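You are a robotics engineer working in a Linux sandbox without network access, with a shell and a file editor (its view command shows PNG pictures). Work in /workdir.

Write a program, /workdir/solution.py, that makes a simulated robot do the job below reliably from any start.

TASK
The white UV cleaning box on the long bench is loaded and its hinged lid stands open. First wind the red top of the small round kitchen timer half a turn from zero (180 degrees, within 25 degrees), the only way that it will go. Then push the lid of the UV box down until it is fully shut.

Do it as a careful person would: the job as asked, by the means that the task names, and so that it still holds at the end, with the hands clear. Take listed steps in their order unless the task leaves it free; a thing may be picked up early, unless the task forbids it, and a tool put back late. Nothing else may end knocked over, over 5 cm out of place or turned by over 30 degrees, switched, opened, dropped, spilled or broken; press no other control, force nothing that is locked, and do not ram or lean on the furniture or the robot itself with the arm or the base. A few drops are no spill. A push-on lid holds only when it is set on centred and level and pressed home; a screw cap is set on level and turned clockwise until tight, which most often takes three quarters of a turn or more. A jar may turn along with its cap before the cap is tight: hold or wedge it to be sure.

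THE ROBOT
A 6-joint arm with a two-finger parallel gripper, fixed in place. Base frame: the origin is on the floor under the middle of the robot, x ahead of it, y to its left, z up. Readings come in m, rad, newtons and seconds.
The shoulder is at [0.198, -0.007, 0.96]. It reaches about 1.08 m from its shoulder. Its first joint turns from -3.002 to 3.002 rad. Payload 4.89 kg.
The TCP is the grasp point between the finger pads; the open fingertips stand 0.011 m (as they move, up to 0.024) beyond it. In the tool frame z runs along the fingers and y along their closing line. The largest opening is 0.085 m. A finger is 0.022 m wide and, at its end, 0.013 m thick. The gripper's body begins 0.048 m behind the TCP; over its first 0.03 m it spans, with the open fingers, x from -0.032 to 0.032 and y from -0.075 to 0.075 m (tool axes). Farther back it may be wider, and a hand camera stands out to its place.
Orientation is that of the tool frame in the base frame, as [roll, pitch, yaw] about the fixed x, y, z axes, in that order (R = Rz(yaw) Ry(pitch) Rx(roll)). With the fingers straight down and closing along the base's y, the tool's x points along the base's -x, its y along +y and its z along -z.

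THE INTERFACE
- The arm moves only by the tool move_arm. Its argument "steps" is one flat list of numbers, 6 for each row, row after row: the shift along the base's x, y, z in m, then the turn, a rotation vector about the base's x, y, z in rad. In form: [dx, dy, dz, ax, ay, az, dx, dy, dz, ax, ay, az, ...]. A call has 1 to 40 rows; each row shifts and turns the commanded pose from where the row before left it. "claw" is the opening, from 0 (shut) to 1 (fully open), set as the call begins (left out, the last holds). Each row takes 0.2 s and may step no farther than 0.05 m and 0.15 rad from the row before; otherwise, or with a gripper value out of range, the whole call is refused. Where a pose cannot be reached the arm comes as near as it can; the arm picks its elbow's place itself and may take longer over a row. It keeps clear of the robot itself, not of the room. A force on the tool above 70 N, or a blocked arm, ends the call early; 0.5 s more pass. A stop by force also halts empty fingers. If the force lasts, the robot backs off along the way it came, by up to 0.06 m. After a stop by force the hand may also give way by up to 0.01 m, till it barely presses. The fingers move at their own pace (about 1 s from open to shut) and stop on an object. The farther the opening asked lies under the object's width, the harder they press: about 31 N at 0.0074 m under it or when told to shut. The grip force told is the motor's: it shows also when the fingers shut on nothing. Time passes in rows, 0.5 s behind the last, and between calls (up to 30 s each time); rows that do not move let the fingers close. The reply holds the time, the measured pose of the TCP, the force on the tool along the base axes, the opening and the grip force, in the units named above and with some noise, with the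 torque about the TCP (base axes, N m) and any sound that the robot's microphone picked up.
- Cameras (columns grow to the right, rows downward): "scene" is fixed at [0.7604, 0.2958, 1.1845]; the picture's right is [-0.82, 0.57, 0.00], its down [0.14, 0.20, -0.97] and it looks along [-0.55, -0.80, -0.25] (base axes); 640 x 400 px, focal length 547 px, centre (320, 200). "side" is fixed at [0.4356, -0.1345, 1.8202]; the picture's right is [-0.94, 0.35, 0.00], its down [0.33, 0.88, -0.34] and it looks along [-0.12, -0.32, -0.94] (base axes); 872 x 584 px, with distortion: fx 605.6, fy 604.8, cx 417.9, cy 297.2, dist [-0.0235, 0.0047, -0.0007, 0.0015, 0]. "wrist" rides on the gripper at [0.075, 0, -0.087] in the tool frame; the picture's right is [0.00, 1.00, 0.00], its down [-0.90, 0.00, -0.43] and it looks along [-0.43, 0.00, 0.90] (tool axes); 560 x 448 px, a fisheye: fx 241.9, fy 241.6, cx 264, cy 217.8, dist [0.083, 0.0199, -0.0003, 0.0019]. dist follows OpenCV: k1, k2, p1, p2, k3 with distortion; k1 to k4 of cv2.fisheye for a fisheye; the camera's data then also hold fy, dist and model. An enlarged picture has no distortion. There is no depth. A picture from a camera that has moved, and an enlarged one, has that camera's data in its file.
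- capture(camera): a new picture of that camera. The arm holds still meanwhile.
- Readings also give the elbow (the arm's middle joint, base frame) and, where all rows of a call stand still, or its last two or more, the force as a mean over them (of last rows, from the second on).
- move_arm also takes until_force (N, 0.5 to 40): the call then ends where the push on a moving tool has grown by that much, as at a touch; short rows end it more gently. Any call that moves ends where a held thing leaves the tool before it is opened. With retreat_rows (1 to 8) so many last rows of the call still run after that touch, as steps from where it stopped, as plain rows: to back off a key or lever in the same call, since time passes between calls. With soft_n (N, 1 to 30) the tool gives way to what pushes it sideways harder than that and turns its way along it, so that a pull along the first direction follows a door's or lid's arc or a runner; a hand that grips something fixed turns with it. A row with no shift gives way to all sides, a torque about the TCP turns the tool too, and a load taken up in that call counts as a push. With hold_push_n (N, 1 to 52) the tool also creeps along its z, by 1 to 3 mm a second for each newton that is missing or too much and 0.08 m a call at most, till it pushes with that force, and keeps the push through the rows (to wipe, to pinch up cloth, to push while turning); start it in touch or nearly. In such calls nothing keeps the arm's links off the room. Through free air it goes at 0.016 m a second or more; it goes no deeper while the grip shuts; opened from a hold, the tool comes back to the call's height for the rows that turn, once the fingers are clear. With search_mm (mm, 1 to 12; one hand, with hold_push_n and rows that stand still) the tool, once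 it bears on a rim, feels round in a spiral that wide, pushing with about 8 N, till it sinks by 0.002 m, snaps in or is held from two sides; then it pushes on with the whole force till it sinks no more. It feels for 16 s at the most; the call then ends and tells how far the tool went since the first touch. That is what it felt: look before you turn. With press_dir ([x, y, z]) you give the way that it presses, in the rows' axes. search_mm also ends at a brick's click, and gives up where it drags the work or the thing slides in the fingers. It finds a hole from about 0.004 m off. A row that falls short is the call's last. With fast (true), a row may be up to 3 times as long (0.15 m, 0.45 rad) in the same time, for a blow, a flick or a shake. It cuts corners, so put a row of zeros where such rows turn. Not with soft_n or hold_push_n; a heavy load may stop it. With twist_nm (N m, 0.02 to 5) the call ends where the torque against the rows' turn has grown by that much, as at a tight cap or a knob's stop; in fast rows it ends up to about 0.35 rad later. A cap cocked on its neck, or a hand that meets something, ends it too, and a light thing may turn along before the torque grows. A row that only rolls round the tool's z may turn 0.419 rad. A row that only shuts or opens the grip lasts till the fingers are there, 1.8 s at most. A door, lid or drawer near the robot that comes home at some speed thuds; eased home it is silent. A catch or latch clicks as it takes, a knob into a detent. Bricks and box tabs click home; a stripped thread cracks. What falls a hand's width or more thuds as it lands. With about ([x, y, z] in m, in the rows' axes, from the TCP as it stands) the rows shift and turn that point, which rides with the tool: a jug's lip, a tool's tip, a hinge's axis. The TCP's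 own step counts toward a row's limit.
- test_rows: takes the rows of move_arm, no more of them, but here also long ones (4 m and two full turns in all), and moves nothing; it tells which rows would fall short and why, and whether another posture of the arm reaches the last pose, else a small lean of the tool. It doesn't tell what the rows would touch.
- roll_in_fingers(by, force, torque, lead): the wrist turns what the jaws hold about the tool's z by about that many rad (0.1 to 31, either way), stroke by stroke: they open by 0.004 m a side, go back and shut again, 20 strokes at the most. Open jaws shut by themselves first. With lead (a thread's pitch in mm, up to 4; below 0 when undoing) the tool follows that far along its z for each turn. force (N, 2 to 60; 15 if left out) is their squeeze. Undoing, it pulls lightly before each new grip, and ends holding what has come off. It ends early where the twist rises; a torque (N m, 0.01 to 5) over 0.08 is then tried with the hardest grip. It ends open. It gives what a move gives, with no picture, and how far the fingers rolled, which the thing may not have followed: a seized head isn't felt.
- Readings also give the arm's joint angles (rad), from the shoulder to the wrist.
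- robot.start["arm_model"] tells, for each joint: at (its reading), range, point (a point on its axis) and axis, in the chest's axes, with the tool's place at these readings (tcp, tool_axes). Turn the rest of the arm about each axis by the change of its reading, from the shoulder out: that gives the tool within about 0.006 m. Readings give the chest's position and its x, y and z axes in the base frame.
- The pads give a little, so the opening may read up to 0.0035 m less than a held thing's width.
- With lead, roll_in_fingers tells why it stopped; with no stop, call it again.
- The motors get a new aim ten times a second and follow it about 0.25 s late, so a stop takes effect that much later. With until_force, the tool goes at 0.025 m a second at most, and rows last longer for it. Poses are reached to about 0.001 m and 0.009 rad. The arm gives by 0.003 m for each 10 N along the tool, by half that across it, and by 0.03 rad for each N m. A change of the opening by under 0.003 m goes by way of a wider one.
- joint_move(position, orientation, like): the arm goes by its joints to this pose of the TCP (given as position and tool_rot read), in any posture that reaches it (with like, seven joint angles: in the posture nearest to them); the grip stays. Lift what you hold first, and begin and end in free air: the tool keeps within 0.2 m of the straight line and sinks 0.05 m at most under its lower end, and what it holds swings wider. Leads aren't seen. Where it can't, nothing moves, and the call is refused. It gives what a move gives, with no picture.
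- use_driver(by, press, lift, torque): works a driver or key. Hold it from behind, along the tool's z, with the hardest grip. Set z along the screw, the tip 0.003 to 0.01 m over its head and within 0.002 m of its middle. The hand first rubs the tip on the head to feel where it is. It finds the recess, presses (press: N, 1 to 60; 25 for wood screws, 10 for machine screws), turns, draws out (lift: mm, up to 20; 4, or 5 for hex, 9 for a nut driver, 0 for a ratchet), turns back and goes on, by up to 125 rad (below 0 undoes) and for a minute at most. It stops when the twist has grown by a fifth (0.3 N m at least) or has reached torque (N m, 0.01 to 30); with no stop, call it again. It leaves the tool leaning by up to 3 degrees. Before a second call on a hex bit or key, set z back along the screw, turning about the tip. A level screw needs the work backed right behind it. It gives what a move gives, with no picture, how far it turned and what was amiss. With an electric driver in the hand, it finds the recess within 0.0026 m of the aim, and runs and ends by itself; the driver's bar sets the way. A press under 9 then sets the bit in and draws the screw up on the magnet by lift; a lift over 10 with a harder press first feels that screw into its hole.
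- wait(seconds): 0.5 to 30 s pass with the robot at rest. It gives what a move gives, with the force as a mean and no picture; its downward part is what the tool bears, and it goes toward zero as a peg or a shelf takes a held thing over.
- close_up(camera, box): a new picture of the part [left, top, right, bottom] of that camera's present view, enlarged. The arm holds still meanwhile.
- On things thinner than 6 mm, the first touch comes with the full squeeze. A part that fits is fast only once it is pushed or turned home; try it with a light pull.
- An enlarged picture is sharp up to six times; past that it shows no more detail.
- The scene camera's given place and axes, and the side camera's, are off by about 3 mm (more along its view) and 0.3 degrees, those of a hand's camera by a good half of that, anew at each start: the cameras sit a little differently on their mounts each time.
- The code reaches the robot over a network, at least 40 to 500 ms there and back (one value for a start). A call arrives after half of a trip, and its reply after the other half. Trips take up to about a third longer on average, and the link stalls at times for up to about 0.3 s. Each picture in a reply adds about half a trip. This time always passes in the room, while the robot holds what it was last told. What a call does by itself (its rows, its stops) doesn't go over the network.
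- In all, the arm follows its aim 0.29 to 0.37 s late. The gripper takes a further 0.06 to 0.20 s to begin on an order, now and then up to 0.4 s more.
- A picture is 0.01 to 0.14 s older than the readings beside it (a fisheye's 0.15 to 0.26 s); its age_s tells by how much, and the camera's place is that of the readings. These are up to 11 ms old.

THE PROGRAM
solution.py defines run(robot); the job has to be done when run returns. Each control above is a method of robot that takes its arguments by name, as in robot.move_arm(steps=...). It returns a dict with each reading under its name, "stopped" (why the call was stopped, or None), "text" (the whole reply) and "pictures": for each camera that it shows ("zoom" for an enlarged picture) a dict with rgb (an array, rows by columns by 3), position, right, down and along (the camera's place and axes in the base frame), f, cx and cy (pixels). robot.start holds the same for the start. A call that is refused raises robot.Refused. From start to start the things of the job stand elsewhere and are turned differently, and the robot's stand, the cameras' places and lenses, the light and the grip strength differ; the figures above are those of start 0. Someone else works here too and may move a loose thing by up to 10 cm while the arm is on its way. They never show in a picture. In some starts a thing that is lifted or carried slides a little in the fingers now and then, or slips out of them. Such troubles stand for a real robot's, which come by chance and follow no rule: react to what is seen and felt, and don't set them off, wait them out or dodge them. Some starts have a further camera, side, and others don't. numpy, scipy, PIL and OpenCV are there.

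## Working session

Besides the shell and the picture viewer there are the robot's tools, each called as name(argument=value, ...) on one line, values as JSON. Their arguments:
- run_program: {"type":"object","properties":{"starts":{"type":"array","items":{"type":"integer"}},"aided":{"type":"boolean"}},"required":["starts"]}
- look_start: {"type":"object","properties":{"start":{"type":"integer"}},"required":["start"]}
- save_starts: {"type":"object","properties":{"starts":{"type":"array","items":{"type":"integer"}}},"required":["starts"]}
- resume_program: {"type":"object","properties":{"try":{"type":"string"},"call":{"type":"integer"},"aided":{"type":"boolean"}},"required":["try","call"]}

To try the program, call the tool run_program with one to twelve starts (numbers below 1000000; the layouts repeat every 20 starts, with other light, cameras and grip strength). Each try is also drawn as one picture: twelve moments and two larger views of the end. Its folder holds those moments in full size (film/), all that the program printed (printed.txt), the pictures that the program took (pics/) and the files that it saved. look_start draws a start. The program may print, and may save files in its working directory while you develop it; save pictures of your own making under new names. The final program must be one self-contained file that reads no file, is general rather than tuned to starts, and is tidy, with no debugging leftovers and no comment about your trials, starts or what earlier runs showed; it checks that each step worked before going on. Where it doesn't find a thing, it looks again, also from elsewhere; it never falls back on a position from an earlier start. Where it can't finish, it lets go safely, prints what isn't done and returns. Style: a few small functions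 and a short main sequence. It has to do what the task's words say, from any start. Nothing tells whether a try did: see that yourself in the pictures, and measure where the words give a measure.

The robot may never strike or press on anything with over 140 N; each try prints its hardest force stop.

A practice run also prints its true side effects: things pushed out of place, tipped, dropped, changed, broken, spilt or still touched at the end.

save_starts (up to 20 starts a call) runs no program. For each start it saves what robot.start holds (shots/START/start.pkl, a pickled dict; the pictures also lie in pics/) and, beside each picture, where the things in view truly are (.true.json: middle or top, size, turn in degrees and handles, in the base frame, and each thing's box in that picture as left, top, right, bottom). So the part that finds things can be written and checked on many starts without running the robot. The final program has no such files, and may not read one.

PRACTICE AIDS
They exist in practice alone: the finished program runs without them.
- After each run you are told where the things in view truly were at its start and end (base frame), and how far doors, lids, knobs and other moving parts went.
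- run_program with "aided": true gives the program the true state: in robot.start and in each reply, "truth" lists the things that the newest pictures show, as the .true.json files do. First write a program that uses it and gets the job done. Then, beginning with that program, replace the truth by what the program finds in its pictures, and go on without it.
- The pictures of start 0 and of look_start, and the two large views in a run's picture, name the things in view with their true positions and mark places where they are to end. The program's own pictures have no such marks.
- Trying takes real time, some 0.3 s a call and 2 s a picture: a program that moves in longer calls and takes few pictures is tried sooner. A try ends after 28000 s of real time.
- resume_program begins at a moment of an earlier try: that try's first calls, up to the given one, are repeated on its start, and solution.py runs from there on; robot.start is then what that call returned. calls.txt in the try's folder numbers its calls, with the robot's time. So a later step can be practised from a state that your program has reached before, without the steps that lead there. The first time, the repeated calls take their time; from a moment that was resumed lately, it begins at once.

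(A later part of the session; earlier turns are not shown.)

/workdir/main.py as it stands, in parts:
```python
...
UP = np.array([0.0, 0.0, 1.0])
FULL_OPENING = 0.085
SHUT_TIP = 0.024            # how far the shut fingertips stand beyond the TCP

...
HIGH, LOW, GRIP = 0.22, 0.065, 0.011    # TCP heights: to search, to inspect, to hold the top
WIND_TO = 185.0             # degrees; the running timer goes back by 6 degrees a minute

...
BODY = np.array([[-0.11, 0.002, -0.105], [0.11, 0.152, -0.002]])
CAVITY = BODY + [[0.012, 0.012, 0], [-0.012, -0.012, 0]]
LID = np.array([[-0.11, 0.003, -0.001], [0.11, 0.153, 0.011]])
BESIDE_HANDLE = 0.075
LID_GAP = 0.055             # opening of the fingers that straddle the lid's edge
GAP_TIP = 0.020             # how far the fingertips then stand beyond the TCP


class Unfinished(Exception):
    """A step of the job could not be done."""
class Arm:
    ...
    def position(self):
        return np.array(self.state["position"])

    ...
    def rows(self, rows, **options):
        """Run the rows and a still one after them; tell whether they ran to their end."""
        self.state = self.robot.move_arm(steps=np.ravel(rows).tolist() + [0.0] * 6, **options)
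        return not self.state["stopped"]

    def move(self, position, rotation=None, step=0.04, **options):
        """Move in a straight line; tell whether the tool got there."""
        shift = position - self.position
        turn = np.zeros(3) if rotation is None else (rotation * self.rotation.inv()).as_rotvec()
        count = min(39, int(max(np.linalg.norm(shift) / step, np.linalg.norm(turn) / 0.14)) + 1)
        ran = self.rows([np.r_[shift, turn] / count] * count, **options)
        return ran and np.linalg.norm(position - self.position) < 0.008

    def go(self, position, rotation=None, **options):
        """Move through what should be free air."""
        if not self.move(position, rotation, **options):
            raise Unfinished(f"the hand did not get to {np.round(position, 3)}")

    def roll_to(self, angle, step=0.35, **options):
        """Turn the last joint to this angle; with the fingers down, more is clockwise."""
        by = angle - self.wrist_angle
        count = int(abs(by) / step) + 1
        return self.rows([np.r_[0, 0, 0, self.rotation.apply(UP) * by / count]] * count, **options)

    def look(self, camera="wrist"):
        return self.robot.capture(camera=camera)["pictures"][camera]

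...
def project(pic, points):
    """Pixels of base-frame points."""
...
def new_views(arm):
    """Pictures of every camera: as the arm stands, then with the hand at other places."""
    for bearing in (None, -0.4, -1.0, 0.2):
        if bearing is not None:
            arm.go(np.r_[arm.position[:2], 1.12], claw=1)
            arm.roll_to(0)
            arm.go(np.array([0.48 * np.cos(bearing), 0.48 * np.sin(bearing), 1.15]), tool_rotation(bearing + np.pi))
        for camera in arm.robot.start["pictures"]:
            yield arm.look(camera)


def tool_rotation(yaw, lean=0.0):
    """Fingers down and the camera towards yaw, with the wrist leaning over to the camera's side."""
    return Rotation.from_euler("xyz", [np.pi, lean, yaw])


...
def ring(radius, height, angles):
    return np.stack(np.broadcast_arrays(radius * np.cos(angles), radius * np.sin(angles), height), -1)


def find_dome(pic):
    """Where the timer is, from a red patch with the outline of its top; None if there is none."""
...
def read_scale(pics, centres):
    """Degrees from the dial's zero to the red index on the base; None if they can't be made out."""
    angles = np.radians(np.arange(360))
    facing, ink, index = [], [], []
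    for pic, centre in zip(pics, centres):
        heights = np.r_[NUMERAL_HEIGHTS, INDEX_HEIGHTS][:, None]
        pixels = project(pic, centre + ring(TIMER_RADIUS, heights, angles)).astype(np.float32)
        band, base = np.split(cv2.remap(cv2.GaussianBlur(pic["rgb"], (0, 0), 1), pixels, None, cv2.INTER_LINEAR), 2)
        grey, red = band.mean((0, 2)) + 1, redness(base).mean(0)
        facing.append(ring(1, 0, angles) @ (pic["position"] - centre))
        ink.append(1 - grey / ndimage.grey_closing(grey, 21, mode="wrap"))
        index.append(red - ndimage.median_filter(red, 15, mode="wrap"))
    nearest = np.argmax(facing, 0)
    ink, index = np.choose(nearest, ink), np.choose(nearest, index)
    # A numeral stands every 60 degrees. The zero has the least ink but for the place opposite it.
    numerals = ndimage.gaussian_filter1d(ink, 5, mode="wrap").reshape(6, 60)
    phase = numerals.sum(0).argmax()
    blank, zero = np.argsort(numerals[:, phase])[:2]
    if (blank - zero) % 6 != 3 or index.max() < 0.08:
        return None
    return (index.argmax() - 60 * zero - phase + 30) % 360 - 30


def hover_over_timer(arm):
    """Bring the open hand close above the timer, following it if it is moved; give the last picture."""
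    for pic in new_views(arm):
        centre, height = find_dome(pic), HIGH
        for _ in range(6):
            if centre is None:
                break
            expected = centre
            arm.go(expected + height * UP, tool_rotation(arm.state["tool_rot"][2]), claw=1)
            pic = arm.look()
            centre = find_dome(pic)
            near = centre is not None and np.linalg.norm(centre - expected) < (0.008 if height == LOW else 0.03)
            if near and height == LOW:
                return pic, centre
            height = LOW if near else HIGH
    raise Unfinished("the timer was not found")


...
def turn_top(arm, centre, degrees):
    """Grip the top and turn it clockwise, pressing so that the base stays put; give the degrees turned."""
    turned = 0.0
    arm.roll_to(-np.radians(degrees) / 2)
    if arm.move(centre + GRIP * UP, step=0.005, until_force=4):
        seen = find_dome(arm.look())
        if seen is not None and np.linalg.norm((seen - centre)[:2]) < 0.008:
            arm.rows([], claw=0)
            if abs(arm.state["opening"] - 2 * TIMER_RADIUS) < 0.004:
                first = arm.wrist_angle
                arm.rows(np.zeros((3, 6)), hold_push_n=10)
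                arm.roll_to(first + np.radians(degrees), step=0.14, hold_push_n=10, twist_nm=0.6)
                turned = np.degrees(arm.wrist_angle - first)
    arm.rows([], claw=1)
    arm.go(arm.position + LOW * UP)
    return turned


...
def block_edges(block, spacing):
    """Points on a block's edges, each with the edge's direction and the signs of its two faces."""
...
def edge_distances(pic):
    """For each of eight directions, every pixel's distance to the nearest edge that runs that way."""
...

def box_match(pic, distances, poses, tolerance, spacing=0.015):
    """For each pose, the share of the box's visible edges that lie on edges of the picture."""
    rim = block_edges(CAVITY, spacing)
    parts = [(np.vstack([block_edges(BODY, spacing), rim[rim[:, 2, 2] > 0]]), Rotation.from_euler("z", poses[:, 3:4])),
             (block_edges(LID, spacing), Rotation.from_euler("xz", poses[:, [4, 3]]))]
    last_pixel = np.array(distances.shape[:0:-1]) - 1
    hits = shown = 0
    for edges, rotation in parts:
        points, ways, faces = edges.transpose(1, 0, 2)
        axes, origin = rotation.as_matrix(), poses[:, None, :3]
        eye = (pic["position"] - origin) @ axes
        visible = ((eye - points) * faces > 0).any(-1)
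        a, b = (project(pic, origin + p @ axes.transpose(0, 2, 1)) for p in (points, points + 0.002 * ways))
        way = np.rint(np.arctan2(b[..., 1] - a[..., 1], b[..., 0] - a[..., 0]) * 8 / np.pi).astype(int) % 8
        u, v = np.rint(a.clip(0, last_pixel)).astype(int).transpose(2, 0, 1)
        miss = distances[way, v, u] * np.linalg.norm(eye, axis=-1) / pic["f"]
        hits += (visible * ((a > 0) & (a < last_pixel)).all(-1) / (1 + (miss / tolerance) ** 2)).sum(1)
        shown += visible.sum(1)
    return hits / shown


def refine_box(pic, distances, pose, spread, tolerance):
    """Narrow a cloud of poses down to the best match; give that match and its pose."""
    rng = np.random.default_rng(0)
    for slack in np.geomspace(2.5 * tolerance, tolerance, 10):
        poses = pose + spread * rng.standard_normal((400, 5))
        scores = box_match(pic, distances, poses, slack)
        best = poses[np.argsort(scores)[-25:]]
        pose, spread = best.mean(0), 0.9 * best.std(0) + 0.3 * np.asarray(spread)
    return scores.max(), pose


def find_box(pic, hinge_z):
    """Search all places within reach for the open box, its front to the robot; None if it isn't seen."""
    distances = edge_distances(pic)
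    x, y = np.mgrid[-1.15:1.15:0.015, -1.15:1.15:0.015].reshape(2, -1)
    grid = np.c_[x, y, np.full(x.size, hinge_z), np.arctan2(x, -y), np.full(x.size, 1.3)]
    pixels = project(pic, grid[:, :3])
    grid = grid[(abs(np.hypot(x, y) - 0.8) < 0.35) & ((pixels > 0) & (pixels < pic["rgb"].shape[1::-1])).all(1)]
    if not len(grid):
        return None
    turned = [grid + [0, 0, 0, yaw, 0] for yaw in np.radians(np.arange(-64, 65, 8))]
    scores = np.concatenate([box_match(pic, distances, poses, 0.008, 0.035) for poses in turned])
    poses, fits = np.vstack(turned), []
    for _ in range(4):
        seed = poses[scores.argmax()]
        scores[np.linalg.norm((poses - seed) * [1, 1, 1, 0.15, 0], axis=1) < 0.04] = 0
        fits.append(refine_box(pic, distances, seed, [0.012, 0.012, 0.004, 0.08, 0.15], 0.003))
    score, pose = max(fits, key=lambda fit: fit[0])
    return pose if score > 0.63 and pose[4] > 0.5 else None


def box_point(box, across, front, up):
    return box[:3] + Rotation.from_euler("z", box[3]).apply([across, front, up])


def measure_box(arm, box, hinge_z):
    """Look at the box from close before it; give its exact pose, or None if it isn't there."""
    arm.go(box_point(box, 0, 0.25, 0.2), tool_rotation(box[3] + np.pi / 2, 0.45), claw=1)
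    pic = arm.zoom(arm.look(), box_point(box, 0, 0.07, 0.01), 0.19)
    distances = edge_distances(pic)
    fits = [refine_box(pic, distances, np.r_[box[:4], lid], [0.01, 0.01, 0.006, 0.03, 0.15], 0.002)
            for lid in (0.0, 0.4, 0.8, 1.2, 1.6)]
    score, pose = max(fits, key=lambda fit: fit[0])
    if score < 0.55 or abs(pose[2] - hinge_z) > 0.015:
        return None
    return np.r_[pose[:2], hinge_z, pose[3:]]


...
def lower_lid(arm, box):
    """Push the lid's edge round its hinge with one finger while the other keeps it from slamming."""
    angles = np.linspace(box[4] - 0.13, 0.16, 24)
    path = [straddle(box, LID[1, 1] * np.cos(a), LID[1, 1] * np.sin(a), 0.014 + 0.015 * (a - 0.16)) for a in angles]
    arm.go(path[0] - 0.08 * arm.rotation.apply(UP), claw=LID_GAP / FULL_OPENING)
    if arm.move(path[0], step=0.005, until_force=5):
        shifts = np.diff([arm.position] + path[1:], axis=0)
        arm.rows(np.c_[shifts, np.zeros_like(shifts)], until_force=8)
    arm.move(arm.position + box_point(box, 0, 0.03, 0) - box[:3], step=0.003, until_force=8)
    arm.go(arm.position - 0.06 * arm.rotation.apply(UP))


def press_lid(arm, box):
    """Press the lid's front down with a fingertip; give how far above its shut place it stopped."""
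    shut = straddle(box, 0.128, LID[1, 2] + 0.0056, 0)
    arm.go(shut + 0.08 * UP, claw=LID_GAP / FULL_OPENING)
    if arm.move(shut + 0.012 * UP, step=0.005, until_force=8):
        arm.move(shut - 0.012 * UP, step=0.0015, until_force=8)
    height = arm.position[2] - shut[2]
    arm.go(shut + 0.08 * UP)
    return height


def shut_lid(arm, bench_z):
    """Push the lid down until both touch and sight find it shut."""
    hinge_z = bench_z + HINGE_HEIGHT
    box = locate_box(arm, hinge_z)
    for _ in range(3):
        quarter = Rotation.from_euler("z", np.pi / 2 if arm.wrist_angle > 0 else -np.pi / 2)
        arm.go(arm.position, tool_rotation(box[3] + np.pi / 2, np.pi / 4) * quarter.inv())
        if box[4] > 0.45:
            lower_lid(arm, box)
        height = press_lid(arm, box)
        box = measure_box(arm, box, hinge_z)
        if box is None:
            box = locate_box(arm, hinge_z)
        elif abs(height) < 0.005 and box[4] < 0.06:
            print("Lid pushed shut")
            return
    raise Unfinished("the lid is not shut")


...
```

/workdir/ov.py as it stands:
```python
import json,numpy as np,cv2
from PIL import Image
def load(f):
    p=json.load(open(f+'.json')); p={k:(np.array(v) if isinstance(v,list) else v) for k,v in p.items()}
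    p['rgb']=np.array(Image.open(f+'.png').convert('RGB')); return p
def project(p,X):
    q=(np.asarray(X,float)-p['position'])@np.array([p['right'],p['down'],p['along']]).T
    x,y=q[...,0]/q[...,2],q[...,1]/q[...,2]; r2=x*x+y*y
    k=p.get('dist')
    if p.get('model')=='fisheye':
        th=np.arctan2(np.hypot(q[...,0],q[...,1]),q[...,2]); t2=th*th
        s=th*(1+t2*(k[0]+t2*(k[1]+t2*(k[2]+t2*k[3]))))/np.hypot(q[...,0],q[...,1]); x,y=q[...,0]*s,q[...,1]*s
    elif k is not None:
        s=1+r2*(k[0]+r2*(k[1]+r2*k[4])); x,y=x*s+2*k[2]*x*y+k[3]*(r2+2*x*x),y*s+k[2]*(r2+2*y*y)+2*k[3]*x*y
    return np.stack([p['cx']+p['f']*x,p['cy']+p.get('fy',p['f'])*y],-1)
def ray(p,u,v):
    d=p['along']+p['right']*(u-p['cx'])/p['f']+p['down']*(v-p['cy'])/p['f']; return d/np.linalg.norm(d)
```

```bash
cd /workdir && awk '/wind_timer/{f=1} f' runs/007_start4/dev.txt | grep -v "^capture\|^close_up\|TRUTH dial" | cut -c1-140 | sed -n '7,40p'; ls runs/007_start4/pics/*zoom.png | xargs -n1 basename | tr '\n' ' '
```

```text
  -> find_box [ 0.8643 -0.3542  0.8545  1.5739  1.233 ]
move 10 {'claw': 1} t 93.7 [0.6153, -0.3547, 1.0537] [-3.138, 0.45, -3.136] F [-0.4, -0.2, 0.2] op 0.0853 0.1 j -0.857  []
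  -> refine_box (0.8008, [ 0.8542 -0.3338  0.8584  1.5723  0.0105])
  -> refine_box (0.7476, [ 0.8535 -0.3337  0.8594  1.578   0.5765])
  -> refine_box (0.7819, [ 0.854  -0.334   0.8595  1.5735 -2.016 ])
  -> refine_box (0.8022, [ 0.854  -0.3334  0.859   1.5745  1.2187])
  -> refine_box (0.7730, [ 0.8535 -0.3341  0.8594  1.574   2.5207])
  -> measure_box [ 0.854  -0.3334  0.8619  1.5745  1.2187]
move 13 {} t 99.1 [0.6136, -0.3542, 1.0544] [2.353, -0.002, 1.572] F [-0.5, -1.4, -0.1] op 0.0853 0.0 j 0.728  []
move 6 {'claw': 0.65} t 101.2 [0.7515, -0.2604, 1.0676] [2.353, -0.002, 1.572] F [-0.7, 1.0, 0.2] op 0.0551 0.1 j 1.037  []
move 17 {'until_force': 5} t 105.4 [0.8075, -0.258, 1.0118] [2.353, -0.002, 1.572] F [-0.1, 0.5, -0.1] op 0.0551 0.1 j 1.091  []
move 24 {'until_force': 8} t 112.1 [0.7181, -0.2585, 0.9104] [2.353, -0.002, 1.572] F [-0.3, 0.6, -0.1] op 0.0551 0.4 j 1.004  []
    TRUTH UV box lid ([0.852, -0.335, 0.862], 10.0)
move 12 {'until_force': 8} t 115.4 [0.6886, -0.2581, 0.91] [2.353, -0.002, 1.572] F [0.8, -0.7, 0.5] op 0.0551 0.1 j 0.967  ['heard: thud']
    TRUTH UV box lid ([0.852, -0.335, 0.862], -0.0)
move 3 {} t 116.9 [0.6455, -0.2588, 0.9521] [2.353, -0.002, 1.572] F [0.5, -0.4, 0.4] op 0.0551 0.0 j 0.904  []
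move 4 {'claw': 0.65} t 118.6 [0.7326, -0.2576, 0.9905] [2.353, -0.002, 1.574] F [-0.1, -0.4, 0.4] op 0.0551 0.0 j 1.019  []
move 15 {'until_force': 8} t 122.4 [0.7303, -0.259, 0.9261] [2.353, -0.002, 1.572] F [-0.3, -0.5, 0.5] op 0.0551 0.0 j 1.016  []
move 19 {'until_force': 8} t 127.1 [0.7299, -0.2601, 0.903] [2.354, -0.002, 1.573] F [-1.6, 0.7, 3.6] op 0.0573 0.3 j 1.014  []
move 4 {} t 128.8 [0.731, -0.259, 0.9903] [2.353, -0.002, 1.572] F [0.5, 0.4, 0.2] op 0.0556 0.0 j 1.016  []
  -> press_lid -0.0091
move 13 {'claw': 1} t 132.3 [0.6036, -0.3328, 1.0622] [-3.14, 0.454, -3.14] F [-0.1, 0.1, 0.4] op 0.0853 0.1 j -0.845  []
  -> refine_box (0.6028, [ 0.8582 -0.3346  0.8684  1.5729 -0.0783])
  -> refine_box (0.5783, [ 0.8565 -0.334   0.8693  1.5776 -0.7639])
  -> refine_box (0.5537, [ 0.8572 -0.3339  0.8693  1.5761  0.5801])
  -> refine_box (0.5180, [ 0.8493 -0.3349  0.8672  1.5782  2.2187])
  -> refine_box (0.5240, [ 0.8491 -0.3348  0.8673  1.5777  2.1938])
  -> measure_box [ 0.8582 -0.3346  0.8619  1.5729 -0.0783]
move 13 {} t 137.8 [0.6037, -0.3333, 1.0622] [2.354, -0.002, 1.578] F [-1.1, -0.3, 0.8] op 0.0853 0.1 j 0.728  []
move 6 {'claw': 0.65} t 139.9 [0.7367, -0.2599, 0.9927] [2.356, 0.0, 1.578] F [0.5, 0.1, -0.2] op 0.0553 0.1 j 1.014  []
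move 15 {'until_force': 8} t 143.8 [0.7349, -0.2603, 0.9234] [2.355, 0.0, 1.578] F [-0.3, 0.0, 0.6] op 0.0553 0.1 j 1.012  []
move 17 {'until_force': 8} t 148.7 [0.7336, -0.2606, 0.9004] [2.36, 0.0, 1.578] F [-1.6, 0.8, 2.8] op 0.0585 0.2 j 1.009  []
move 4 {} t 151.1 [0.7359, -0.2574, 0.9923] [2.355, 0.0, 1.578] F [-0.6, 0.2, -0.2] op 0.0553 0.0 j 1.018  []
  -> press_lid -0.0117
008_zoom.png 011_zoom.png 013_zoom.png 015_zoom.png 018_zoom.png 043_zoom.png 045_zoom.png 048_zoom.png 050_zoom.png 052_zoom.png 062_zoom.png 064_zoom.png 066_zoom.png 069_zoom.png 071_zoom.png 079_zoom.png 097_zoom.png 107_zoom.png 117_zoom.png 
```

```bash
cd /workdir && cat > ovbox.py <<'E'
import sys,numpy as np,cv2
from main import *
from ov import load
from PIL import Image
def draw(p,pose,s=1.3):
    im=cv2.resize(p['rgb'],None,fx=s,fy=s,interpolation=cv2.INTER_CUBIC)
    rim=block_edges(CAVITY,.008)
    for e,R,c in [(np.vstack([block_edges(BODY,.008),rim[rim[:,2,2]>0]]),Rotation.from_euler('z',pose[3]),(255,0,0)),(block_edges(LID,.008),Rotation.from_euler('xz',[pose[4],pose[3]]),(0,255,0))]:
        eye=R.inv().apply(p['position']-pose[:3]); vis=((eye-e[:,0])*e[:,2]>0).any(-1)
        for q in project(p,pose[:3]+R.apply(e[vis,0])): cv2.circle(im,tuple(int(round(x)) for x in (q+.5)*s-.5),1,c,-1)
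    return im
if __name__=='__main__':
    R='runs/007_start4/pics/'
    a=draw(load(R+'079_zoom'),np.array([.854,-.3334,.859,1.5745,1.2187])); b=draw(load(R+'097_zoom'),np.array([.854,-.3334,.859,1.5745,0]))
    Image.fromarray(np.hstack([a,b])).save('m1.png')
E
python3 ovbox.py; python3 - <<'E'
from main import *
from ov import load
from PIL import Image
R='runs/007_start4/pics/'
az=np.radians(np.arange(0,360,.25)); z=np.arange(.004,-.03,-.00025)
pan=np.zeros((len(z),len(az),3),np.uint8); best=np.full(len(az),-1.)
for f in ['043','045','048','050','052']:
    p=load(R+f+'_zoom'); c=find_dome(p)
    q=project(p,c+ring(.031,z[:,None],az)).astype(np.float32)
    s=cv2.remap(p['rgb'],q[...,0],q[...,1],cv2.INTER_LINEAR)
    v=p['position']-c; w=np.cos(az-np.arctan2(v[1],v[0]))
    pan[:,w>best]=s[:,w>best]; best=np.maximum(best,w)
m=np.array(Image.open('m1.png'))
Image.fromarray(np.vstack([m[:,:1440],pan])).save('m1.png')
E
```

```text
(no output)
```

View /workdir/m1.png

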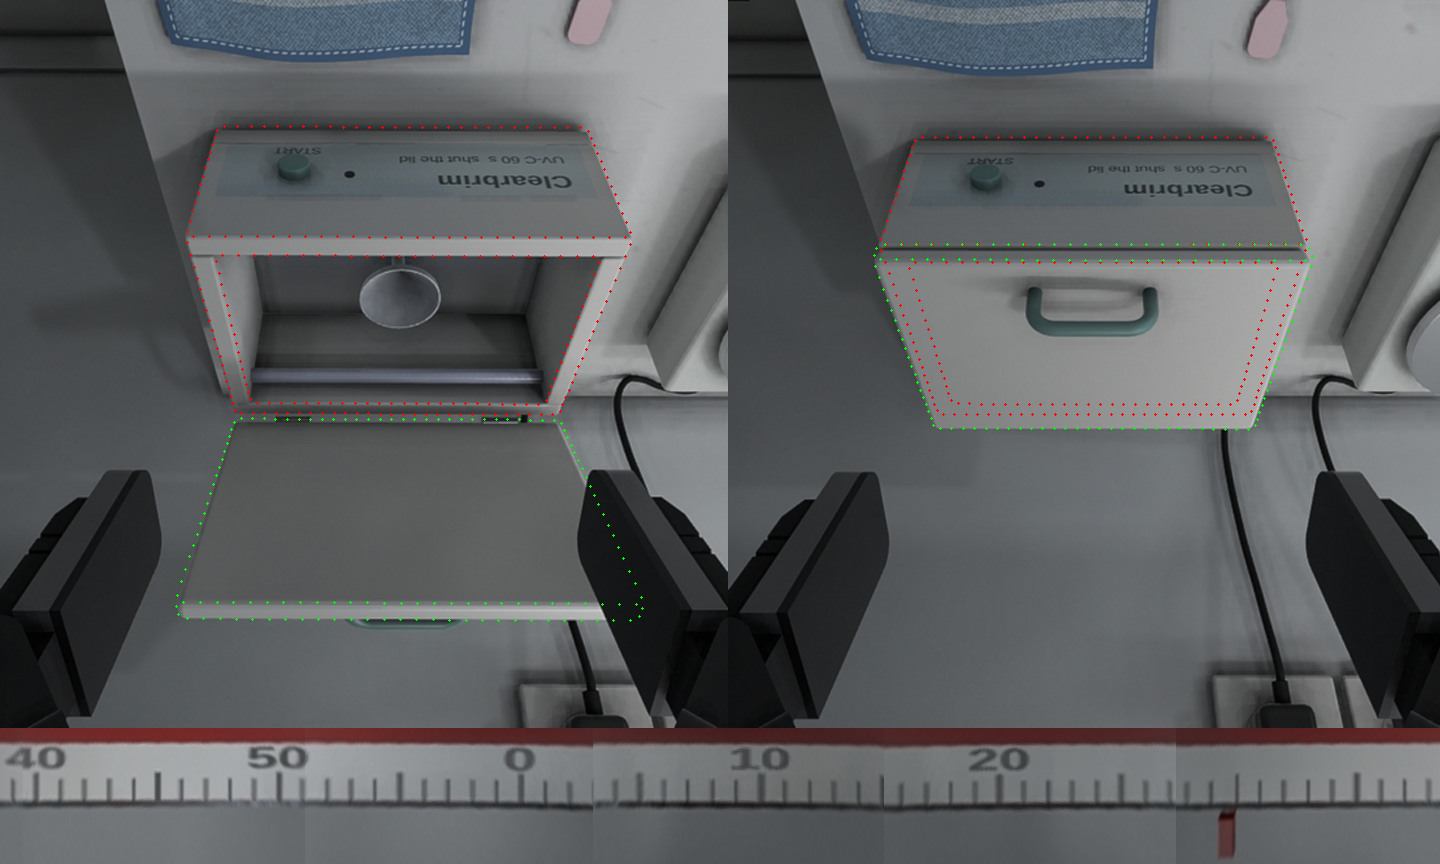

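```bash
cd /workdir && python3 - <<'E'
import re
s=open('main.py').read()
def rep(a,b):
    global s
    assert s.count(a)==1,a
    s=s.replace(a,b)
def func(name,new):
    global s
    m=re.search(r'^def %s\(.*?(?=^\n\n(def |# ---|class ))'%name,s,re.S|re.M); assert m,name
    s=s[:m.start()]+new.lstrip('\n')+s[m.end():]
rep('WIND_TO = 185.0 ','WIND_TO = 187.0 ')
rep('''GAP_TIP = 0.020             # how far the fingertips then stand beyond the TCP
''','''GAP_TIP = 0.020             # how far the fingertips then stand beyond the TCP
LEAN = 0.55                 # rad; the tool leans so to look at the box and to press its lid
''')
rep('''    def roll_to(self, angle, step=0.35, **options):
        """Turn the last joint to this angle; with the fingers down, more is clockwise."""
        by = angle - self.wrist_angle
        count = int(abs(by) / step) + 1
        return self.rows([np.r_[0, 0, 0, self.rotation.apply(UP) * by / count]] * count, **options)
''','''    def roll_to(self, angle):
        """Turn the last joint to this angle; with the fingers down, more is clockwise."""
        by = angle - self.wrist_angle
        count = int(abs(by) / 0.35) + 1
        self.rows([np.r_[0, 0, 0, self.rotation.apply(UP) * by / count]] * count)
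''')
rep('''        for camera in arm.robot.start["pictures"]:
            yield arm.look(camera)''','''        for camera in ("wrist", "scene", "side"):
            if camera in arm.robot.start["pictures"]:
                yield arm.look(camera)''')
rep('''    # A numeral stands every 60 degrees. The zero has the least ink but for the place opposite it.
    numerals = ndimage.gaussian_filter1d(ink, 5, mode="wrap").reshape(6, 60)
    phase = numerals.sum(0).argmax()
    blank, zero = np.argsort(numerals[:, phase])[:2]
    if (blank - zero) % 6 != 3 or index.max() < 0.08:
        return None
    return (index.argmax() - 60 * zero - phase + 30) % 360 - 30
''','''    # A numeral stands every 60 degrees, except opposite the zero.
    numerals = ndimage.gaussian_filter1d(ink, 5, mode="wrap").reshape(6, 60)
    phase = numerals.sum(0).argmax()
    blank, faintest = np.argsort(numerals[:, phase])[:2]
    if numerals[blank, phase] > 0.5 * numerals[faintest, phase] or index.max() < 0.08:
        return None
    zero = 60 * blank + phase + 180
    return (index.argmax() - zero + 30) % 360 - 30
''')
func('hover_over_timer','''
def hover_over_timer(arm):
    """Bring the open hand close above the timer, following it if it is moved; give a picture and its place."""
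    for pic in new_views(arm):
        centre = find_dome(pic)
        for _ in range(6):
            if centre is None:
                break
            overhead = np.linalg.norm((centre - arm.position)[:2]) < 0.02
            arm.go(centre + (LOW if overhead else HIGH) * UP, tool_rotation(arm.state["tool_rot"][2]), claw=1)
            pic = arm.look()
            centre = find_dome(pic)
            if centre is not None and np.linalg.norm(centre + LOW * UP - arm.position) < 0.008:
                return pic, centre
    raise Unfinished("the timer was not found")
''')
rep('''                arm.rows(np.zeros((3, 6)), hold_push_n=10)
                arm.roll_to(first + np.radians(degrees), step=0.14, hold_push_n=10, twist_nm=0.6)
''','''                arm.rows(np.zeros((3, 6)), hold_push_n=12)
                arm.rows([np.r_[0, 0, 0, -np.radians(degrees) / 24 * UP]] * 24, hold_push_n=12, twist_nm=0.6)
''')
rep('''    arm.go(arm.position + LOW * UP)
    return turned''','''    arm.go(np.r_[arm.position[:2], centre[2] + LOW])
    return turned''')
func('box_match','''
def box_edges(eye, poses, spacing):
    """For each pose: the box's edge points and their directions in the base frame, and which the eye can see."""
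    rim = block_edges(CAVITY, spacing)
    body, lid = np.vstack([block_edges(BODY, spacing), rim[rim[:, 2, 2] > 0]]), block_edges(LID, spacing)
    body_axes = Rotation.from_euler("z", poses[:, 3:4]).as_matrix()
    lid_axes = Rotation.from_euler("xz", poses[:, [4, 3]]).as_matrix()
    origin, parts = poses[:, None, :3], []
    for edges, axes in ((body, body_axes), (lid, lid_axes)):
        points, ways, faces = edges.transpose(1, 0, 2)
        facing = (((eye - origin) @ axes - points) * faces > 0).any(-1)
        parts.append([origin + points @ axes.transpose(0, 2, 1), ways @ axes.transpose(0, 2, 1), facing])
    start, end = (parts[0][0] - origin) @ lid_axes, (eye - origin) @ lid_axes
    share = (LID[:, 2].mean() - start[..., 2:]) / (end - start)[..., 2:]
    crossing = (start + share * (end - start))[..., :2]
    parts[0][2] &= ~((share > 0) & (share < 1) & (crossing > LID[0, :2]) & (crossing < LID[1, :2])).all(-1)
    return [np.concatenate(pair, 1) for pair in zip(*parts)]


def box_match(pic, distances, poses, tolerance, spacing=0.015):
    """For each pose, the length of the box's edges that the picture bears out, less what chance would give."""
    points, ways, visible = box_edges(pic["position"], poses, spacing)
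    pixels = project(pic, points)
    du, dv = np.moveaxis(project(pic, points + 0.002 * ways) - pixels, -1, 0)
    way = np.rint(np.arctan2(dv, du) * 8 / np.pi).astype(int) % 8
    last = np.array(distances.shape[:0:-1]) - 1
    u, v = np.moveaxis(np.rint(pixels.clip(0, last)).astype(int), -1, 0)
    miss = distances[way, v, u] * np.linalg.norm(points - pic["position"], axis=-1) / pic["f"]
    hits = ((pixels > 0) & (pixels < last)).all(-1) / (1 + (miss / tolerance) ** 2)
    return spacing * (visible * (hits - 0.35)).sum(1)
''')
rep('''        scores = box_match(pic, distances, poses, slack)
''','''        poses[:, 4] = poses[:, 4].clip(0, 1.8)
        scores = box_match(pic, distances, poses, slack)
''')
rep('= 0\n        fits.append','= -np.inf\n        fits.append')
rep('arm.go(box_point(box, 0, 0.25, 0.2), tool_rotation(box[3] + np.pi / 2, 0.45), claw=1)','stand_before(arm, box)')
rep('''def measure_box(''','''def stand_before(arm, box):
    arm.go(box_point(box, 0, 0.25, 0.21), tool_rotation(box[3] + np.pi / 2, LEAN), claw=1)


def measure_box(''')
rep('''    arm.go(path[0] - 0.08 * arm.rotation.apply(UP), claw=LID_GAP / FULL_OPENING)
''','''    quarter = Rotation.from_euler("z", -np.pi / 2 if arm.wrist_angle > 0 else np.pi / 2)
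    rotation = tool_rotation(box[3] + np.pi / 2, np.pi / 4) * quarter
    arm.go(path[0] - 0.09 * rotation.apply(UP), rotation, claw=LID_GAP / FULL_OPENING)
''')
rep('''    arm.go(arm.position - 0.06 * arm.rotation.apply(UP))
''','''    arm.go(arm.position - 0.1 * rotation.apply(UP))
''')
func('press_lid','''
def press_lid(arm, box):
    """Press the lid's front down with the shut fingers; give how far above its shut place it stopped."""
    rotation = tool_rotation(box[3] + np.pi / 2, LEAN)
    shut = box_point(box, BESIDE_HANDLE, 0.125, LID[1, 2]) - rotation.apply([FINGER_WIDTH / 2, 0, SHUT_TIP])
    arm.go(shut + 0.09 * UP, rotation, claw=0)
    if arm.move(shut + 0.012 * UP, step=0.005, until_force=8):
        arm.move(shut - 0.012 * UP, step=0.0015, until_force=8)
    height = arm.position[2] - shut[2]
    arm.go(shut + 0.09 * UP)
    return height
''')
rep('''SHUT_TIP = 0.024 ''','''FINGER_WIDTH = 0.022
SHUT_TIP = 0.024 ''')
rep('''        quarter = Rotation.from_euler("z", np.pi / 2 if arm.wrist_angle > 0 else -np.pi / 2)
        arm.go(arm.position, tool_rotation(box[3] + np.pi / 2, np.pi / 4) * quarter.inv())
''','')
open('main.py','w').write(s)
E
cat > tbox.py <<'E'
import pickle,json,glob,time,sys
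import main
from main import *
from multiprocessing import Pool
np.set_printoptions(precision=3,suppress=True)
F=[]; _r=main.refine_box
def r(*a): F.append(_r(*a)); return F[-1]
main.refine_box=r
def one(i):
    s=pickle.load(open(f'shots/{i}/start.pkl','rb'))
    T={t['name']:t for f in glob.glob(f'shots/{i}/pics/*.true.json') for t in json.load(open(f))['things']}
    l=T['UV box lid']; tr=np.r_[l['pivot'],np.arctan2(l['axis'][1],l['axis'][0]),np.radians(70)]
    o=''
    for cam in sys.argv[1].split(','):
        p=s['pictures'][cam]; t=time.time(); F.clear()
        find_box(p,.862); F.sort(key=lambda f:-f[0])
        e=(F[0][1]-tr); e[3]=(e[3]+np.pi)%(2*np.pi)-np.pi
        wrong=max([f[0] for f in F if np.linalg.norm(f[1][:2]-tr[:2])>.05]+[0])
        o+=f' {cam[:2]} {np.linalg.norm(e[:3])*1000:.0f}mm {e[3]*57.3:.0f} {e[4]*57.3:.0f} {F[0][0]:.2f}/{wrong:.2f}'
    return f'{i}{o} {time.time()-t:.0f}s'
with Pool(2) as P:
    print(' | '.join(P.imap(one,range(int(sys.argv[2]),int(sys.argv[3])))))
E
OMP_NUM_THREADS=1 python3 tbox.py scene 0 40;  OMP_NUM_THREADS=1 python3 tbox.py wrist 20 40
python3 - <<'E'
from main import *
from ov import load
np.set_printoptions(precision=4,suppress=True)
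R='runs/007_start4/pics/'
for g in (['008','011','013','015','018'],['043','045','048','050','052'],['062','064','066','069','071']):
    P=[load(R+f+'_zoom') for f in g]; print(read_scale(P,[find_dome(p) for p in P]))
for f in ['079','097','107']:
    p=load(R+f+'_zoom'); D=edge_distances(p)
    print(f,[(round(a,2),round(b[4],3),round(b[2],4)) for a,b in [map(lambda x:x.tolist(),refine_box(p,D,np.r_[.8643,-.35,.8545,1.574,l],[0.01, 0.01, 0.006, 0.03, 0.15],.002)) for l in (0,.4,.8,1.2,1.6)]])
E
```

```text
0 sc 12mm 1 -1 1.32/0.00 7s | 1 sc 9mm 0 0 1.45/0.29 9s | 2 sc 7mm 0 -1 1.24/0.00 8s | 3 sc 7mm 0 -1 1.30/0.00 6s | 4 sc 24mm 0 1 1.25/0.00 5s | 5 sc 14mm 0 -0 1.22/0.00 8s | 6 sc 9mm 1 -0 1.25/0.00 8s | 7 sc 7mm 0 -1 1.33/0.00 5s | 8 sc 13mm -0 -0 1.48/0.00 6s | 9 sc 18mm 0 0 1.18/0.00 9s | 10 sc 8mm -0 0 1.55/0.00 7s | 11 sc 15mm 0 -0 1.32/0.00 5s | 12 sc 11mm -0 -0 1.53/0.00 7s | 13 sc 15mm -0 -1 1.48/0.00 6s | 14 sc 22mm -0 0 1.33/0.00 7s | 15 sc 11mm 0 0 1.47/0.15 6s | 16 sc 15mm -0 -0 1.28/0.00 7s | 17 sc 4mm 0 -0 1.50/0.00 7s | 18 sc 12mm 0 -1 1.37/0.00 4s | 19 sc 8mm -0 0 1.23/0.00 5s | 20 sc 2mm 1 -0 1.50/0.00 7s | 21 sc 16mm 1 -0 1.34/0.00 6s | 22 sc 18mm -0 0 1.29/0.00 6s | 23 sc 8mm 1 -1 1.27/0.00 8s | 24 sc 17mm 0 -2 1.33/0.67 4s | 25 sc 7mm 0 -1 1.18/0.00 6s | 26 sc 8mm 1 -0 1.21/0.21 8s | 27 sc 21mm 0 -0 1.31/0.00 7s | 28 sc 27mm -0 -0 1.26/0.00 7s | 29 sc 12mm 1 -1 1.30/0.00 5s | 30 sc 5mm 0 0 1.49/0.00 6s | 31 sc 15mm 1 0 1.35/0.38 5s | 32 sc 7mm 0 -0 1.52/0.00 6s | 33 sc 10mm -0 -0 1.45/0.00 5s | 34 sc 28mm 1 -1 1.09/0.00 6s | 35 sc 7mm 0 -0 1.48/0.19 7s | 36 sc 23mm 0 0 1.36/0.00 6s | 37 sc 10mm 1 -1 1.42/0.00 5s | 38 sc 5mm 0 -1 1.27/0.00 7s | 39 sc 6mm 1 -1 1.33/0.00 8s
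20 wr 6mm 0 6 0.71/0.19 8s | 21 wr 561mm -34 -1 0.42/0.42 8s | 22 wr 4mm 0 -1 1.22/0.52 7s | 23 wr 1295mm 70 10 0.04/0.04 5s | 24 wr 3mm 0 0 0.75/0.36 6s | 25 wr 8mm -0 0 0.74/0.36 7s | 26 wr 10mm -1 -0 0.31/0.16 8s | 27 wr 5mm -0 0 0.84/0.26 7s | 28 wr 5mm 0 -1 1.12/0.55 7s | 29 wr 24mm -4 3 0.32/0.24 7s | 30 wr 5mm 1 0 0.88/0.39 8s | 31 wr 10mm -0 -25 0.96/0.32 7s | 32 wr 4mm 0 -32 0.72/0.41 6s | 33 wr 5mm -0 -17 0.31/0.26 9s | 34 wr 249mm -1 -4 0.06/0.06 6s | 35 wr 156mm 3 -46 0.28/0.28 6s | 36 wr 6mm -0 0 0.87/0.47 7s | 37 wr 7mm -0 -1 1.31/0.58 7s | 38 wr 26mm -6 5 0.30/0.06 8s | 39 wr 215mm 2 -5 0.26/0.26 6s
0
177
175
079 [(0.79, 0.004, 0.8522), (1.02, 0.604, 0.8587), (1.31, 1.219, 0.8589), (1.33, 1.216, 0.8592), (1.32, 1.219, 0.859)]
097 [(0.97, 0.004, 0.8573), (0.97, 0.004, 0.8572), (0.49, 0.589, 0.8691), (0.39, 1.8, 0.8684), (0.4, 1.799, 0.8683)]
107 [(0.94, 0.002, 0.857), (0.94, 0.003, 0.8569), (0.47, 0.592, 0.8694), (0.3, 1.799, 0.8695), (0.31, 1.798, 0.8695)]
```

```bash
cd /workdir && sed -i 's/score > 0.63 and/score > 0.7 and/; s/score < 0.55 or/score < 0.65 or/' main.py && cat main.py devtail.py > solution.py
cat > rep.py <<'E'
import sys,glob,re
for d in sys.argv[1:]:
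    L=open(d+'/dev.txt').read().split('\n')
    g=lambda k:[l.split(k)[1].strip() for l in L if '-> '+k in l]
    stops=sum(1 for l in L if l.startswith('move') and 'stopped' in l)
    grips=[re.search(r'op (\S+ \S+)',l).group(1) for l in L if l.startswith("move 1 {'claw': 0}")]
    print(d.split('/')[-1],'scale',g('read_scale'),'felt',g('feel_timer'),'turn',g('turn_top'),'grip',grips,'press',g('press_lid'),'stops',stops,'\n     box',g('measure_box'), 'dome None',g('find_dome').count('None'))
E
```

```text
(no output)
```

run_program(starts=[40,43,46,58])

```text
start 40: the program ran to its end; ended at 101 s after 58 calls; force stops 0; side effects: none; picture: runs/008_start40/film.png
truly, at the start (base frame, m): dial middle [0.472, -0.287, 0.803], turned to 0.0 degrees (shut 0.0, open 355.0); UV box lid middle [0.365, -0.73, 0.937], turned to 70.0 degrees (shut 0.0, open 100.0); cotton bud middle [0.306, -0.736, 1.275], turned 179.0 degrees; cotton bud middle [0.305, -0.743, 1.275], turned 180.0 degrees; cotton bud box middle [0.305, -0.76, 1.283], turned 180.0 degrees; cotton bud box lid middle [0.305, -0.76, 1.298], turned 180.0 degrees; UV box start button middle [0.305, -0.597, 0.804], slid to -0.0 (shut 0.0, open 0.003); ceiling light switch middle [0.013, -0.854, 1.243], turned to 7.0 degrees (shut -7.0, open 7.0)
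truly, at the end (base frame, m): dial middle [0.471, -0.29, 0.803], turned to 175.2 degrees (shut 0.0, open 355.0); UV box lid middle [0.365, -0.674, 0.867], turned to -0.0 degrees (shut 0.0, open 100.0); UV box start button middle [0.305, -0.597, 0.804], slid to -0.0 (shut 0.0, open 0.003); small funnel middle [0.365, -0.675, 0.8], turned 180.0 degrees; cotton bud middle [0.306, -0.736, 1.275], turned 179.0 degrees; blue wiping cloth middle [0.322, -0.478, 0.758]; cotton bud middle [0.305, -0.743, 1.275], turned 180.0 degrees; UV box middle [0.365, -0.675, 0.807], turned 180.0 degrees; pink mixing spatula middle [0.465, -0.478, 0.757], turned -96.0 degrees; cotton bud box middle [0.305, -0.76, 1.283], turned 180.0 degrees; cotton bud box lid middle [0.305, -0.76, 1.298], turned 180.0 degrees; UV box plug middle [0.49, -0.856, 1.045], turned 180.0 degrees; white stir bar middle [0.56, -0.455, 0.767], turned -150.0 degrees; trinket dish middle [0.56, -0.455, 0.767], turned 180.0 degrees; kitchen timer middle [0.471, -0.29, 0.772], turned 24.0 degrees; stir knob middle [0.615, -0.586, 0.788], turned to 0.0 degrees (shut 0.0, open 180.0)
truly, parts that move: dial turns from 0 (shut) to 355 (open) degrees: 0 at the start, 0 to 181.6 on the way, 175.2 at the end; UV box lid turns from 0 (shut) to 100 (open) degrees: 70 at the start, -0 to 70 on the way, -0 at the end; UV box start button slides from 0 (shut) to 3 (open) mm: -0 at the start, -0 to -0 on the way, -0 at the end; ceiling light switch turns from -7 (shut) to 7 (open) degrees: 7 at the start, 7 to 7 on the way, 7 at the end; stir knob turns from 0 (shut) to 180 (open) degrees: 0 at the start, 0 to 0 on the way, 0 at the end; kitchen scale tare button slides from 0 (shut) to 2 (open) mm: -0 at the start, -0 to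 -0 on the way, -0 at the end; heat knob turns from 0 (shut) to 180 (open) degrees: 0 at the start, 0 to 0 on the way, 0 at the end
Timer wound to 181 degrees by its scale
Lid pushed shut

start 43: the program ran to its end; ended at 104 s after 60 calls; force stops 0; side effects: none; picture: runs/008_start43/film.png
truly, at the start (base frame, m): dial middle [0.74, -0.29, 0.803], turned to 0.0 degrees (shut 0.0, open 355.0); UV box lid middle [0.415, -0.68, 0.937], turned to 70.0 degrees (shut 0.0, open 100.0); shelf lamp switch middle [0.036, -0.804, 1.243], turned to 7.0 degrees (shut -7.0, open 7.0); ceiling light switch middle [0.063, -0.804, 1.243], turned to 7.0 degrees (shut -7.0, open 7.0); cotton bud middle [0.356, -0.686, 1.275], turned 179.0 degrees; cotton bud middle [0.355, -0.693, 1.275], turned 180.0 degrees; cotton bud box middle [0.355, -0.71, 1.283], turned 180.0 degrees; cotton bud box lid middle [0.355, -0.71, 1.298], turned 180.0 degrees
truly, at the end (base frame, m): dial middle [0.74, -0.29, 0.803], turned to 180.2 degrees (shut 0.0, open 355.0); UV box lid middle [0.415, -0.624, 0.867], turned to -0.0 degrees (shut 0.0, open 100.0); UV box start button middle [0.355, -0.547, 0.804], slid to -0.0 (shut 0.0, open 0.003); small funnel middle [0.415, -0.625, 0.8], turned 180.0 degrees; blue wiping cloth middle [0.372, -0.428, 0.758]; cotton bud middle [0.356, -0.686, 1.275], turned 179.0 degrees; UV box middle [0.415, -0.625, 0.807], turned 180.0 degrees; cotton bud middle [0.355, -0.693, 1.275], turned 180.0 degrees; pink mixing spatula middle [0.515, -0.428, 0.757], turned -96.0 degrees; cotton bud box middle [0.355, -0.71, 1.283], turned 180.0 degrees; cotton bud box lid middle [0.355, -0.71, 1.298], turned 180.0 degrees; white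 stir bar middle [0.61, -0.405, 0.767], turned -150.0 degrees; trinket dish middle [0.61, -0.405, 0.767], turned 180.0 degrees; UV box plug middle [0.54, -0.806, 1.045], turned 180.0 degrees; stir knob middle [0.665, -0.536, 0.788], turned to 0.0 degrees (shut 0.0, open 180.0); spray bottle middle [0.51, -0.71, 1.405], turned 180.0 degrees
truly, parts that move: dial turns from 0 (shut) to 355 (open) degrees: 0 at the start, 0 to 186.6 on the way, 180.2 at the end; UV box lid turns from 0 (shut) to 100 (open) degrees: 70 at the start, -0 to 70 on the way, -0 at the end; shelf lamp switch turns from -7 (shut) to 7 (open) degrees: 7 at the start, 7 to 7 on the way, 7 at the end; ceiling light switch turns from -7 (shut) to 7 (open) degrees: 7 at the start, 7 to 7 on the way, 7 at the end; kitchen scale tare button slides from 0 (shut) to 2 (open) mm: -0 at the start, -0 to -0 on the way, -0 at the end; heat knob turns from 0 (shut) to 180 (open) degrees: 0 at the start, 0 to 0 on the way, 0 at the end; stir knob turns from 0 (shut) to 180 (open) degrees: 0 at the start, 0 to 0 on the way, 0 at the end; UV box start button slides from 0 (shut) to 3 (open) mm: -0 at the start, -0 to -0 on the way, -0 at the end
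Timer wound to 185 degrees by its scale
Lid pushed shut

start 46: the program ran to its end; ended at 109 s after 59 calls; force stops 0; side effects: none; picture: runs/008_start46/film.png
truly, at the start (base frame, m): dial middle [0.81, -0.374, 0.803], turned to 0.0 degrees (shut 0.0, open 355.0); UV box lid middle [0.365, -0.78, 0.937], turned to 70.0 degrees (shut 0.0, open 100.0); cotton bud middle [0.306, -0.786, 1.275], turned 179.0 degrees; cotton bud middle [0.305, -0.793, 1.275], turned 180.0 degrees; ceiling light switch middle [0.013, -0.904, 1.243], turned to 7.0 degrees (shut -7.0, open 7.0); shelf lamp switch middle [-0.014, -0.904, 1.243], turned to 7.0 degrees (shut -7.0, open 7.0); cotton bud box middle [0.305, -0.81, 1.283], turned 180.0 degrees; cotton bud box lid middle [0.305, -0.81, 1.298], turned 180.0 degrees; UV box start button middle [0.305, -0.647, 0.804], slid to -0.0 (shut 0.0, open 0.003)
truly, at the end (base frame, m): dial middle [0.809, -0.374, 0.803], turned to 179.8 degrees (shut 0.0, open 355.0); UV box lid middle [0.365, -0.724, 0.867], turned to -0.0 degrees (shut 0.0, open 100.0); UV box start button middle [0.305, -0.647, 0.804], slid to -0.0 (shut 0.0, open 0.003); small funnel middle [0.365, -0.725, 0.8], turned 180.0 degrees; cotton bud middle [0.306, -0.786, 1.275], turned 179.0 degrees; blue wiping cloth middle [0.322, -0.528, 0.758]; cotton bud middle [0.305, -0.793, 1.275], turned 180.0 degrees; UV box middle [0.365, -0.725, 0.807], turned 180.0 degrees; pink mixing spatula middle [0.465, -0.528, 0.757], turned -96.0 degrees; cotton bud box middle [0.305, -0.81, 1.283], turned 180.0 degrees; white stir bar middle [0.56, -0.505, 0.767], turned -150.0 degrees; trinket dish middle [0.56, -0.505, 0.767], turned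 180.0 degrees; UV box plug middle [0.49, -0.906, 1.045], turned 180.0 degrees; stir knob middle [0.615, -0.636, 0.788], turned to 0.0 degrees (shut 0.0, open 180.0); spray bottle middle [0.46, -0.81, 1.405], turned 180.0 degrees; warming stirrer plug middle [0.58, -0.906, 1.045], turned 180.0 degrees
truly, parts that move: dial turns from 0 (shut) to 355 (open) degrees: 0 at the start, 0 to 186.4 on the way, 179.8 at the end; UV box lid turns from 0 (shut) to 100 (open) degrees: 70 at the start, -0 to 70 on the way, -0 at the end; ceiling light switch turns from -7 (shut) to 7 (open) degrees: 7 at the start, 7 to 7 on the way, 7 at the end; shelf lamp switch turns from -7 (shut) to 7 (open) degrees: 7 at the start, 7 to 7 on the way, 7 at the end; UV box start button slides from 0 (shut) to 3 (open) mm: -0 at the start, -0 to -0 on the way, -0 at the end; kitchen scale tare button slides from 0 (shut) to 2 (open) mm: -0 at the start, -0 to -0 on the way, -0 at the end; heat knob turns from 0 (shut) to 180 (open) degrees: 0 at the start, 0 to 0 on the way, 0 at the end; stir knob turns from 0 (shut) to 180 (open) degrees: 0 at the start, 0 to 0 on the way, 0 at the end
Timer wound to 185 degrees by its scale
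Lid pushed shut

start 58: the program ran to its end; ended at 106 s after 59 calls; force stops 0; side effects: none; picture: runs/008_start58/film.png
truly, at the start (base frame, m): dial middle [0.361, -0.353, 0.803], turned to 0.0 degrees (shut 0.0, open 355.0); UV box lid middle [0.365, -0.78, 0.937], turned to 70.0 degrees (shut 0.0, open 100.0); ceiling light switch middle [0.013, -0.904, 1.243], turned to 7.0 degrees (shut -7.0, open 7.0); shelf lamp switch middle [-0.014, -0.904, 1.243], turned to 7.0 degrees (shut -7.0, open 7.0); cotton bud box middle [0.305, -0.81, 1.283], turned 180.0 degrees; cotton bud box lid middle [0.305, -0.81, 1.298], turned 180.0 degrees
truly, at the end (base frame, m): dial middle [0.361, -0.353, 0.803], turned to 180.1 degrees (shut 0.0, open 355.0); UV box lid middle [0.365, -0.724, 0.867], turned to -0.0 degrees (shut 0.0, open 100.0); UV box start button middle [0.305, -0.647, 0.804], slid to -0.0 (shut 0.0, open 0.003); small funnel middle [0.365, -0.725, 0.8], turned 180.0 degrees; blue wiping cloth middle [0.322, -0.528, 0.758]; UV box middle [0.365, -0.725, 0.807], turned 180.0 degrees; pink mixing spatula middle [0.465, -0.528, 0.757], turned -96.0 degrees; cotton bud box middle [0.305, -0.81, 1.283], turned 180.0 degrees; cotton bud box lid middle [0.305, -0.81, 1.298], turned 180.0 degrees; kitchen timer middle [0.361, -0.353, 0.772], turned 13.0 degrees; UV box plug middle [0.49, -0.906, 1.045], turned 180.0 degrees; white stir bar middle [0.56, -0.505, 0.767], turned -150.0 degrees; trinket dish middle [0.56, -0.505, 0.767], turned 180.0 degrees; stir knob middle [0.615, -0.636, 0.788], turned to 0.0 degrees (shut 0.0, open 180.0); spray bottle middle [0.46, -0.81, 1.405], turned 180.0 degrees; warming stirrer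 plug middle [0.58, -0.906, 1.045], turned 180.0 degrees
truly, parts that move: dial turns from 0 (shut) to 355 (open) degrees: 0 at the start, 0 to 186.7 on the way, 180.1 at the end; UV box lid turns from 0 (shut) to 100 (open) degrees: 70 at the start, -0 to 70 on the way, -0 at the end; ceiling light switch turns from -7 (shut) to 7 (open) degrees: 7 at the start, 7 to 7 on the way, 7 at the end; shelf lamp switch turns from -7 (shut) to 7 (open) degrees: 7 at the start, 7 to 7 on the way, 7 at the end; UV box start button slides from 0 (shut) to 3 (open) mm: -0 at the start, -0 to -0 on the way, -0 at the end; stir knob turns from 0 (shut) to 180 (open) degrees: 0 at the start, 0 to 0 on the way, 0 at the end; heat knob turns from 0 (shut) to 180 (open) degrees: 0 at the start, 0 to 0 on the way, 0 at the end
Timer wound to 185 degrees by its scale
Lid pushed shut
```

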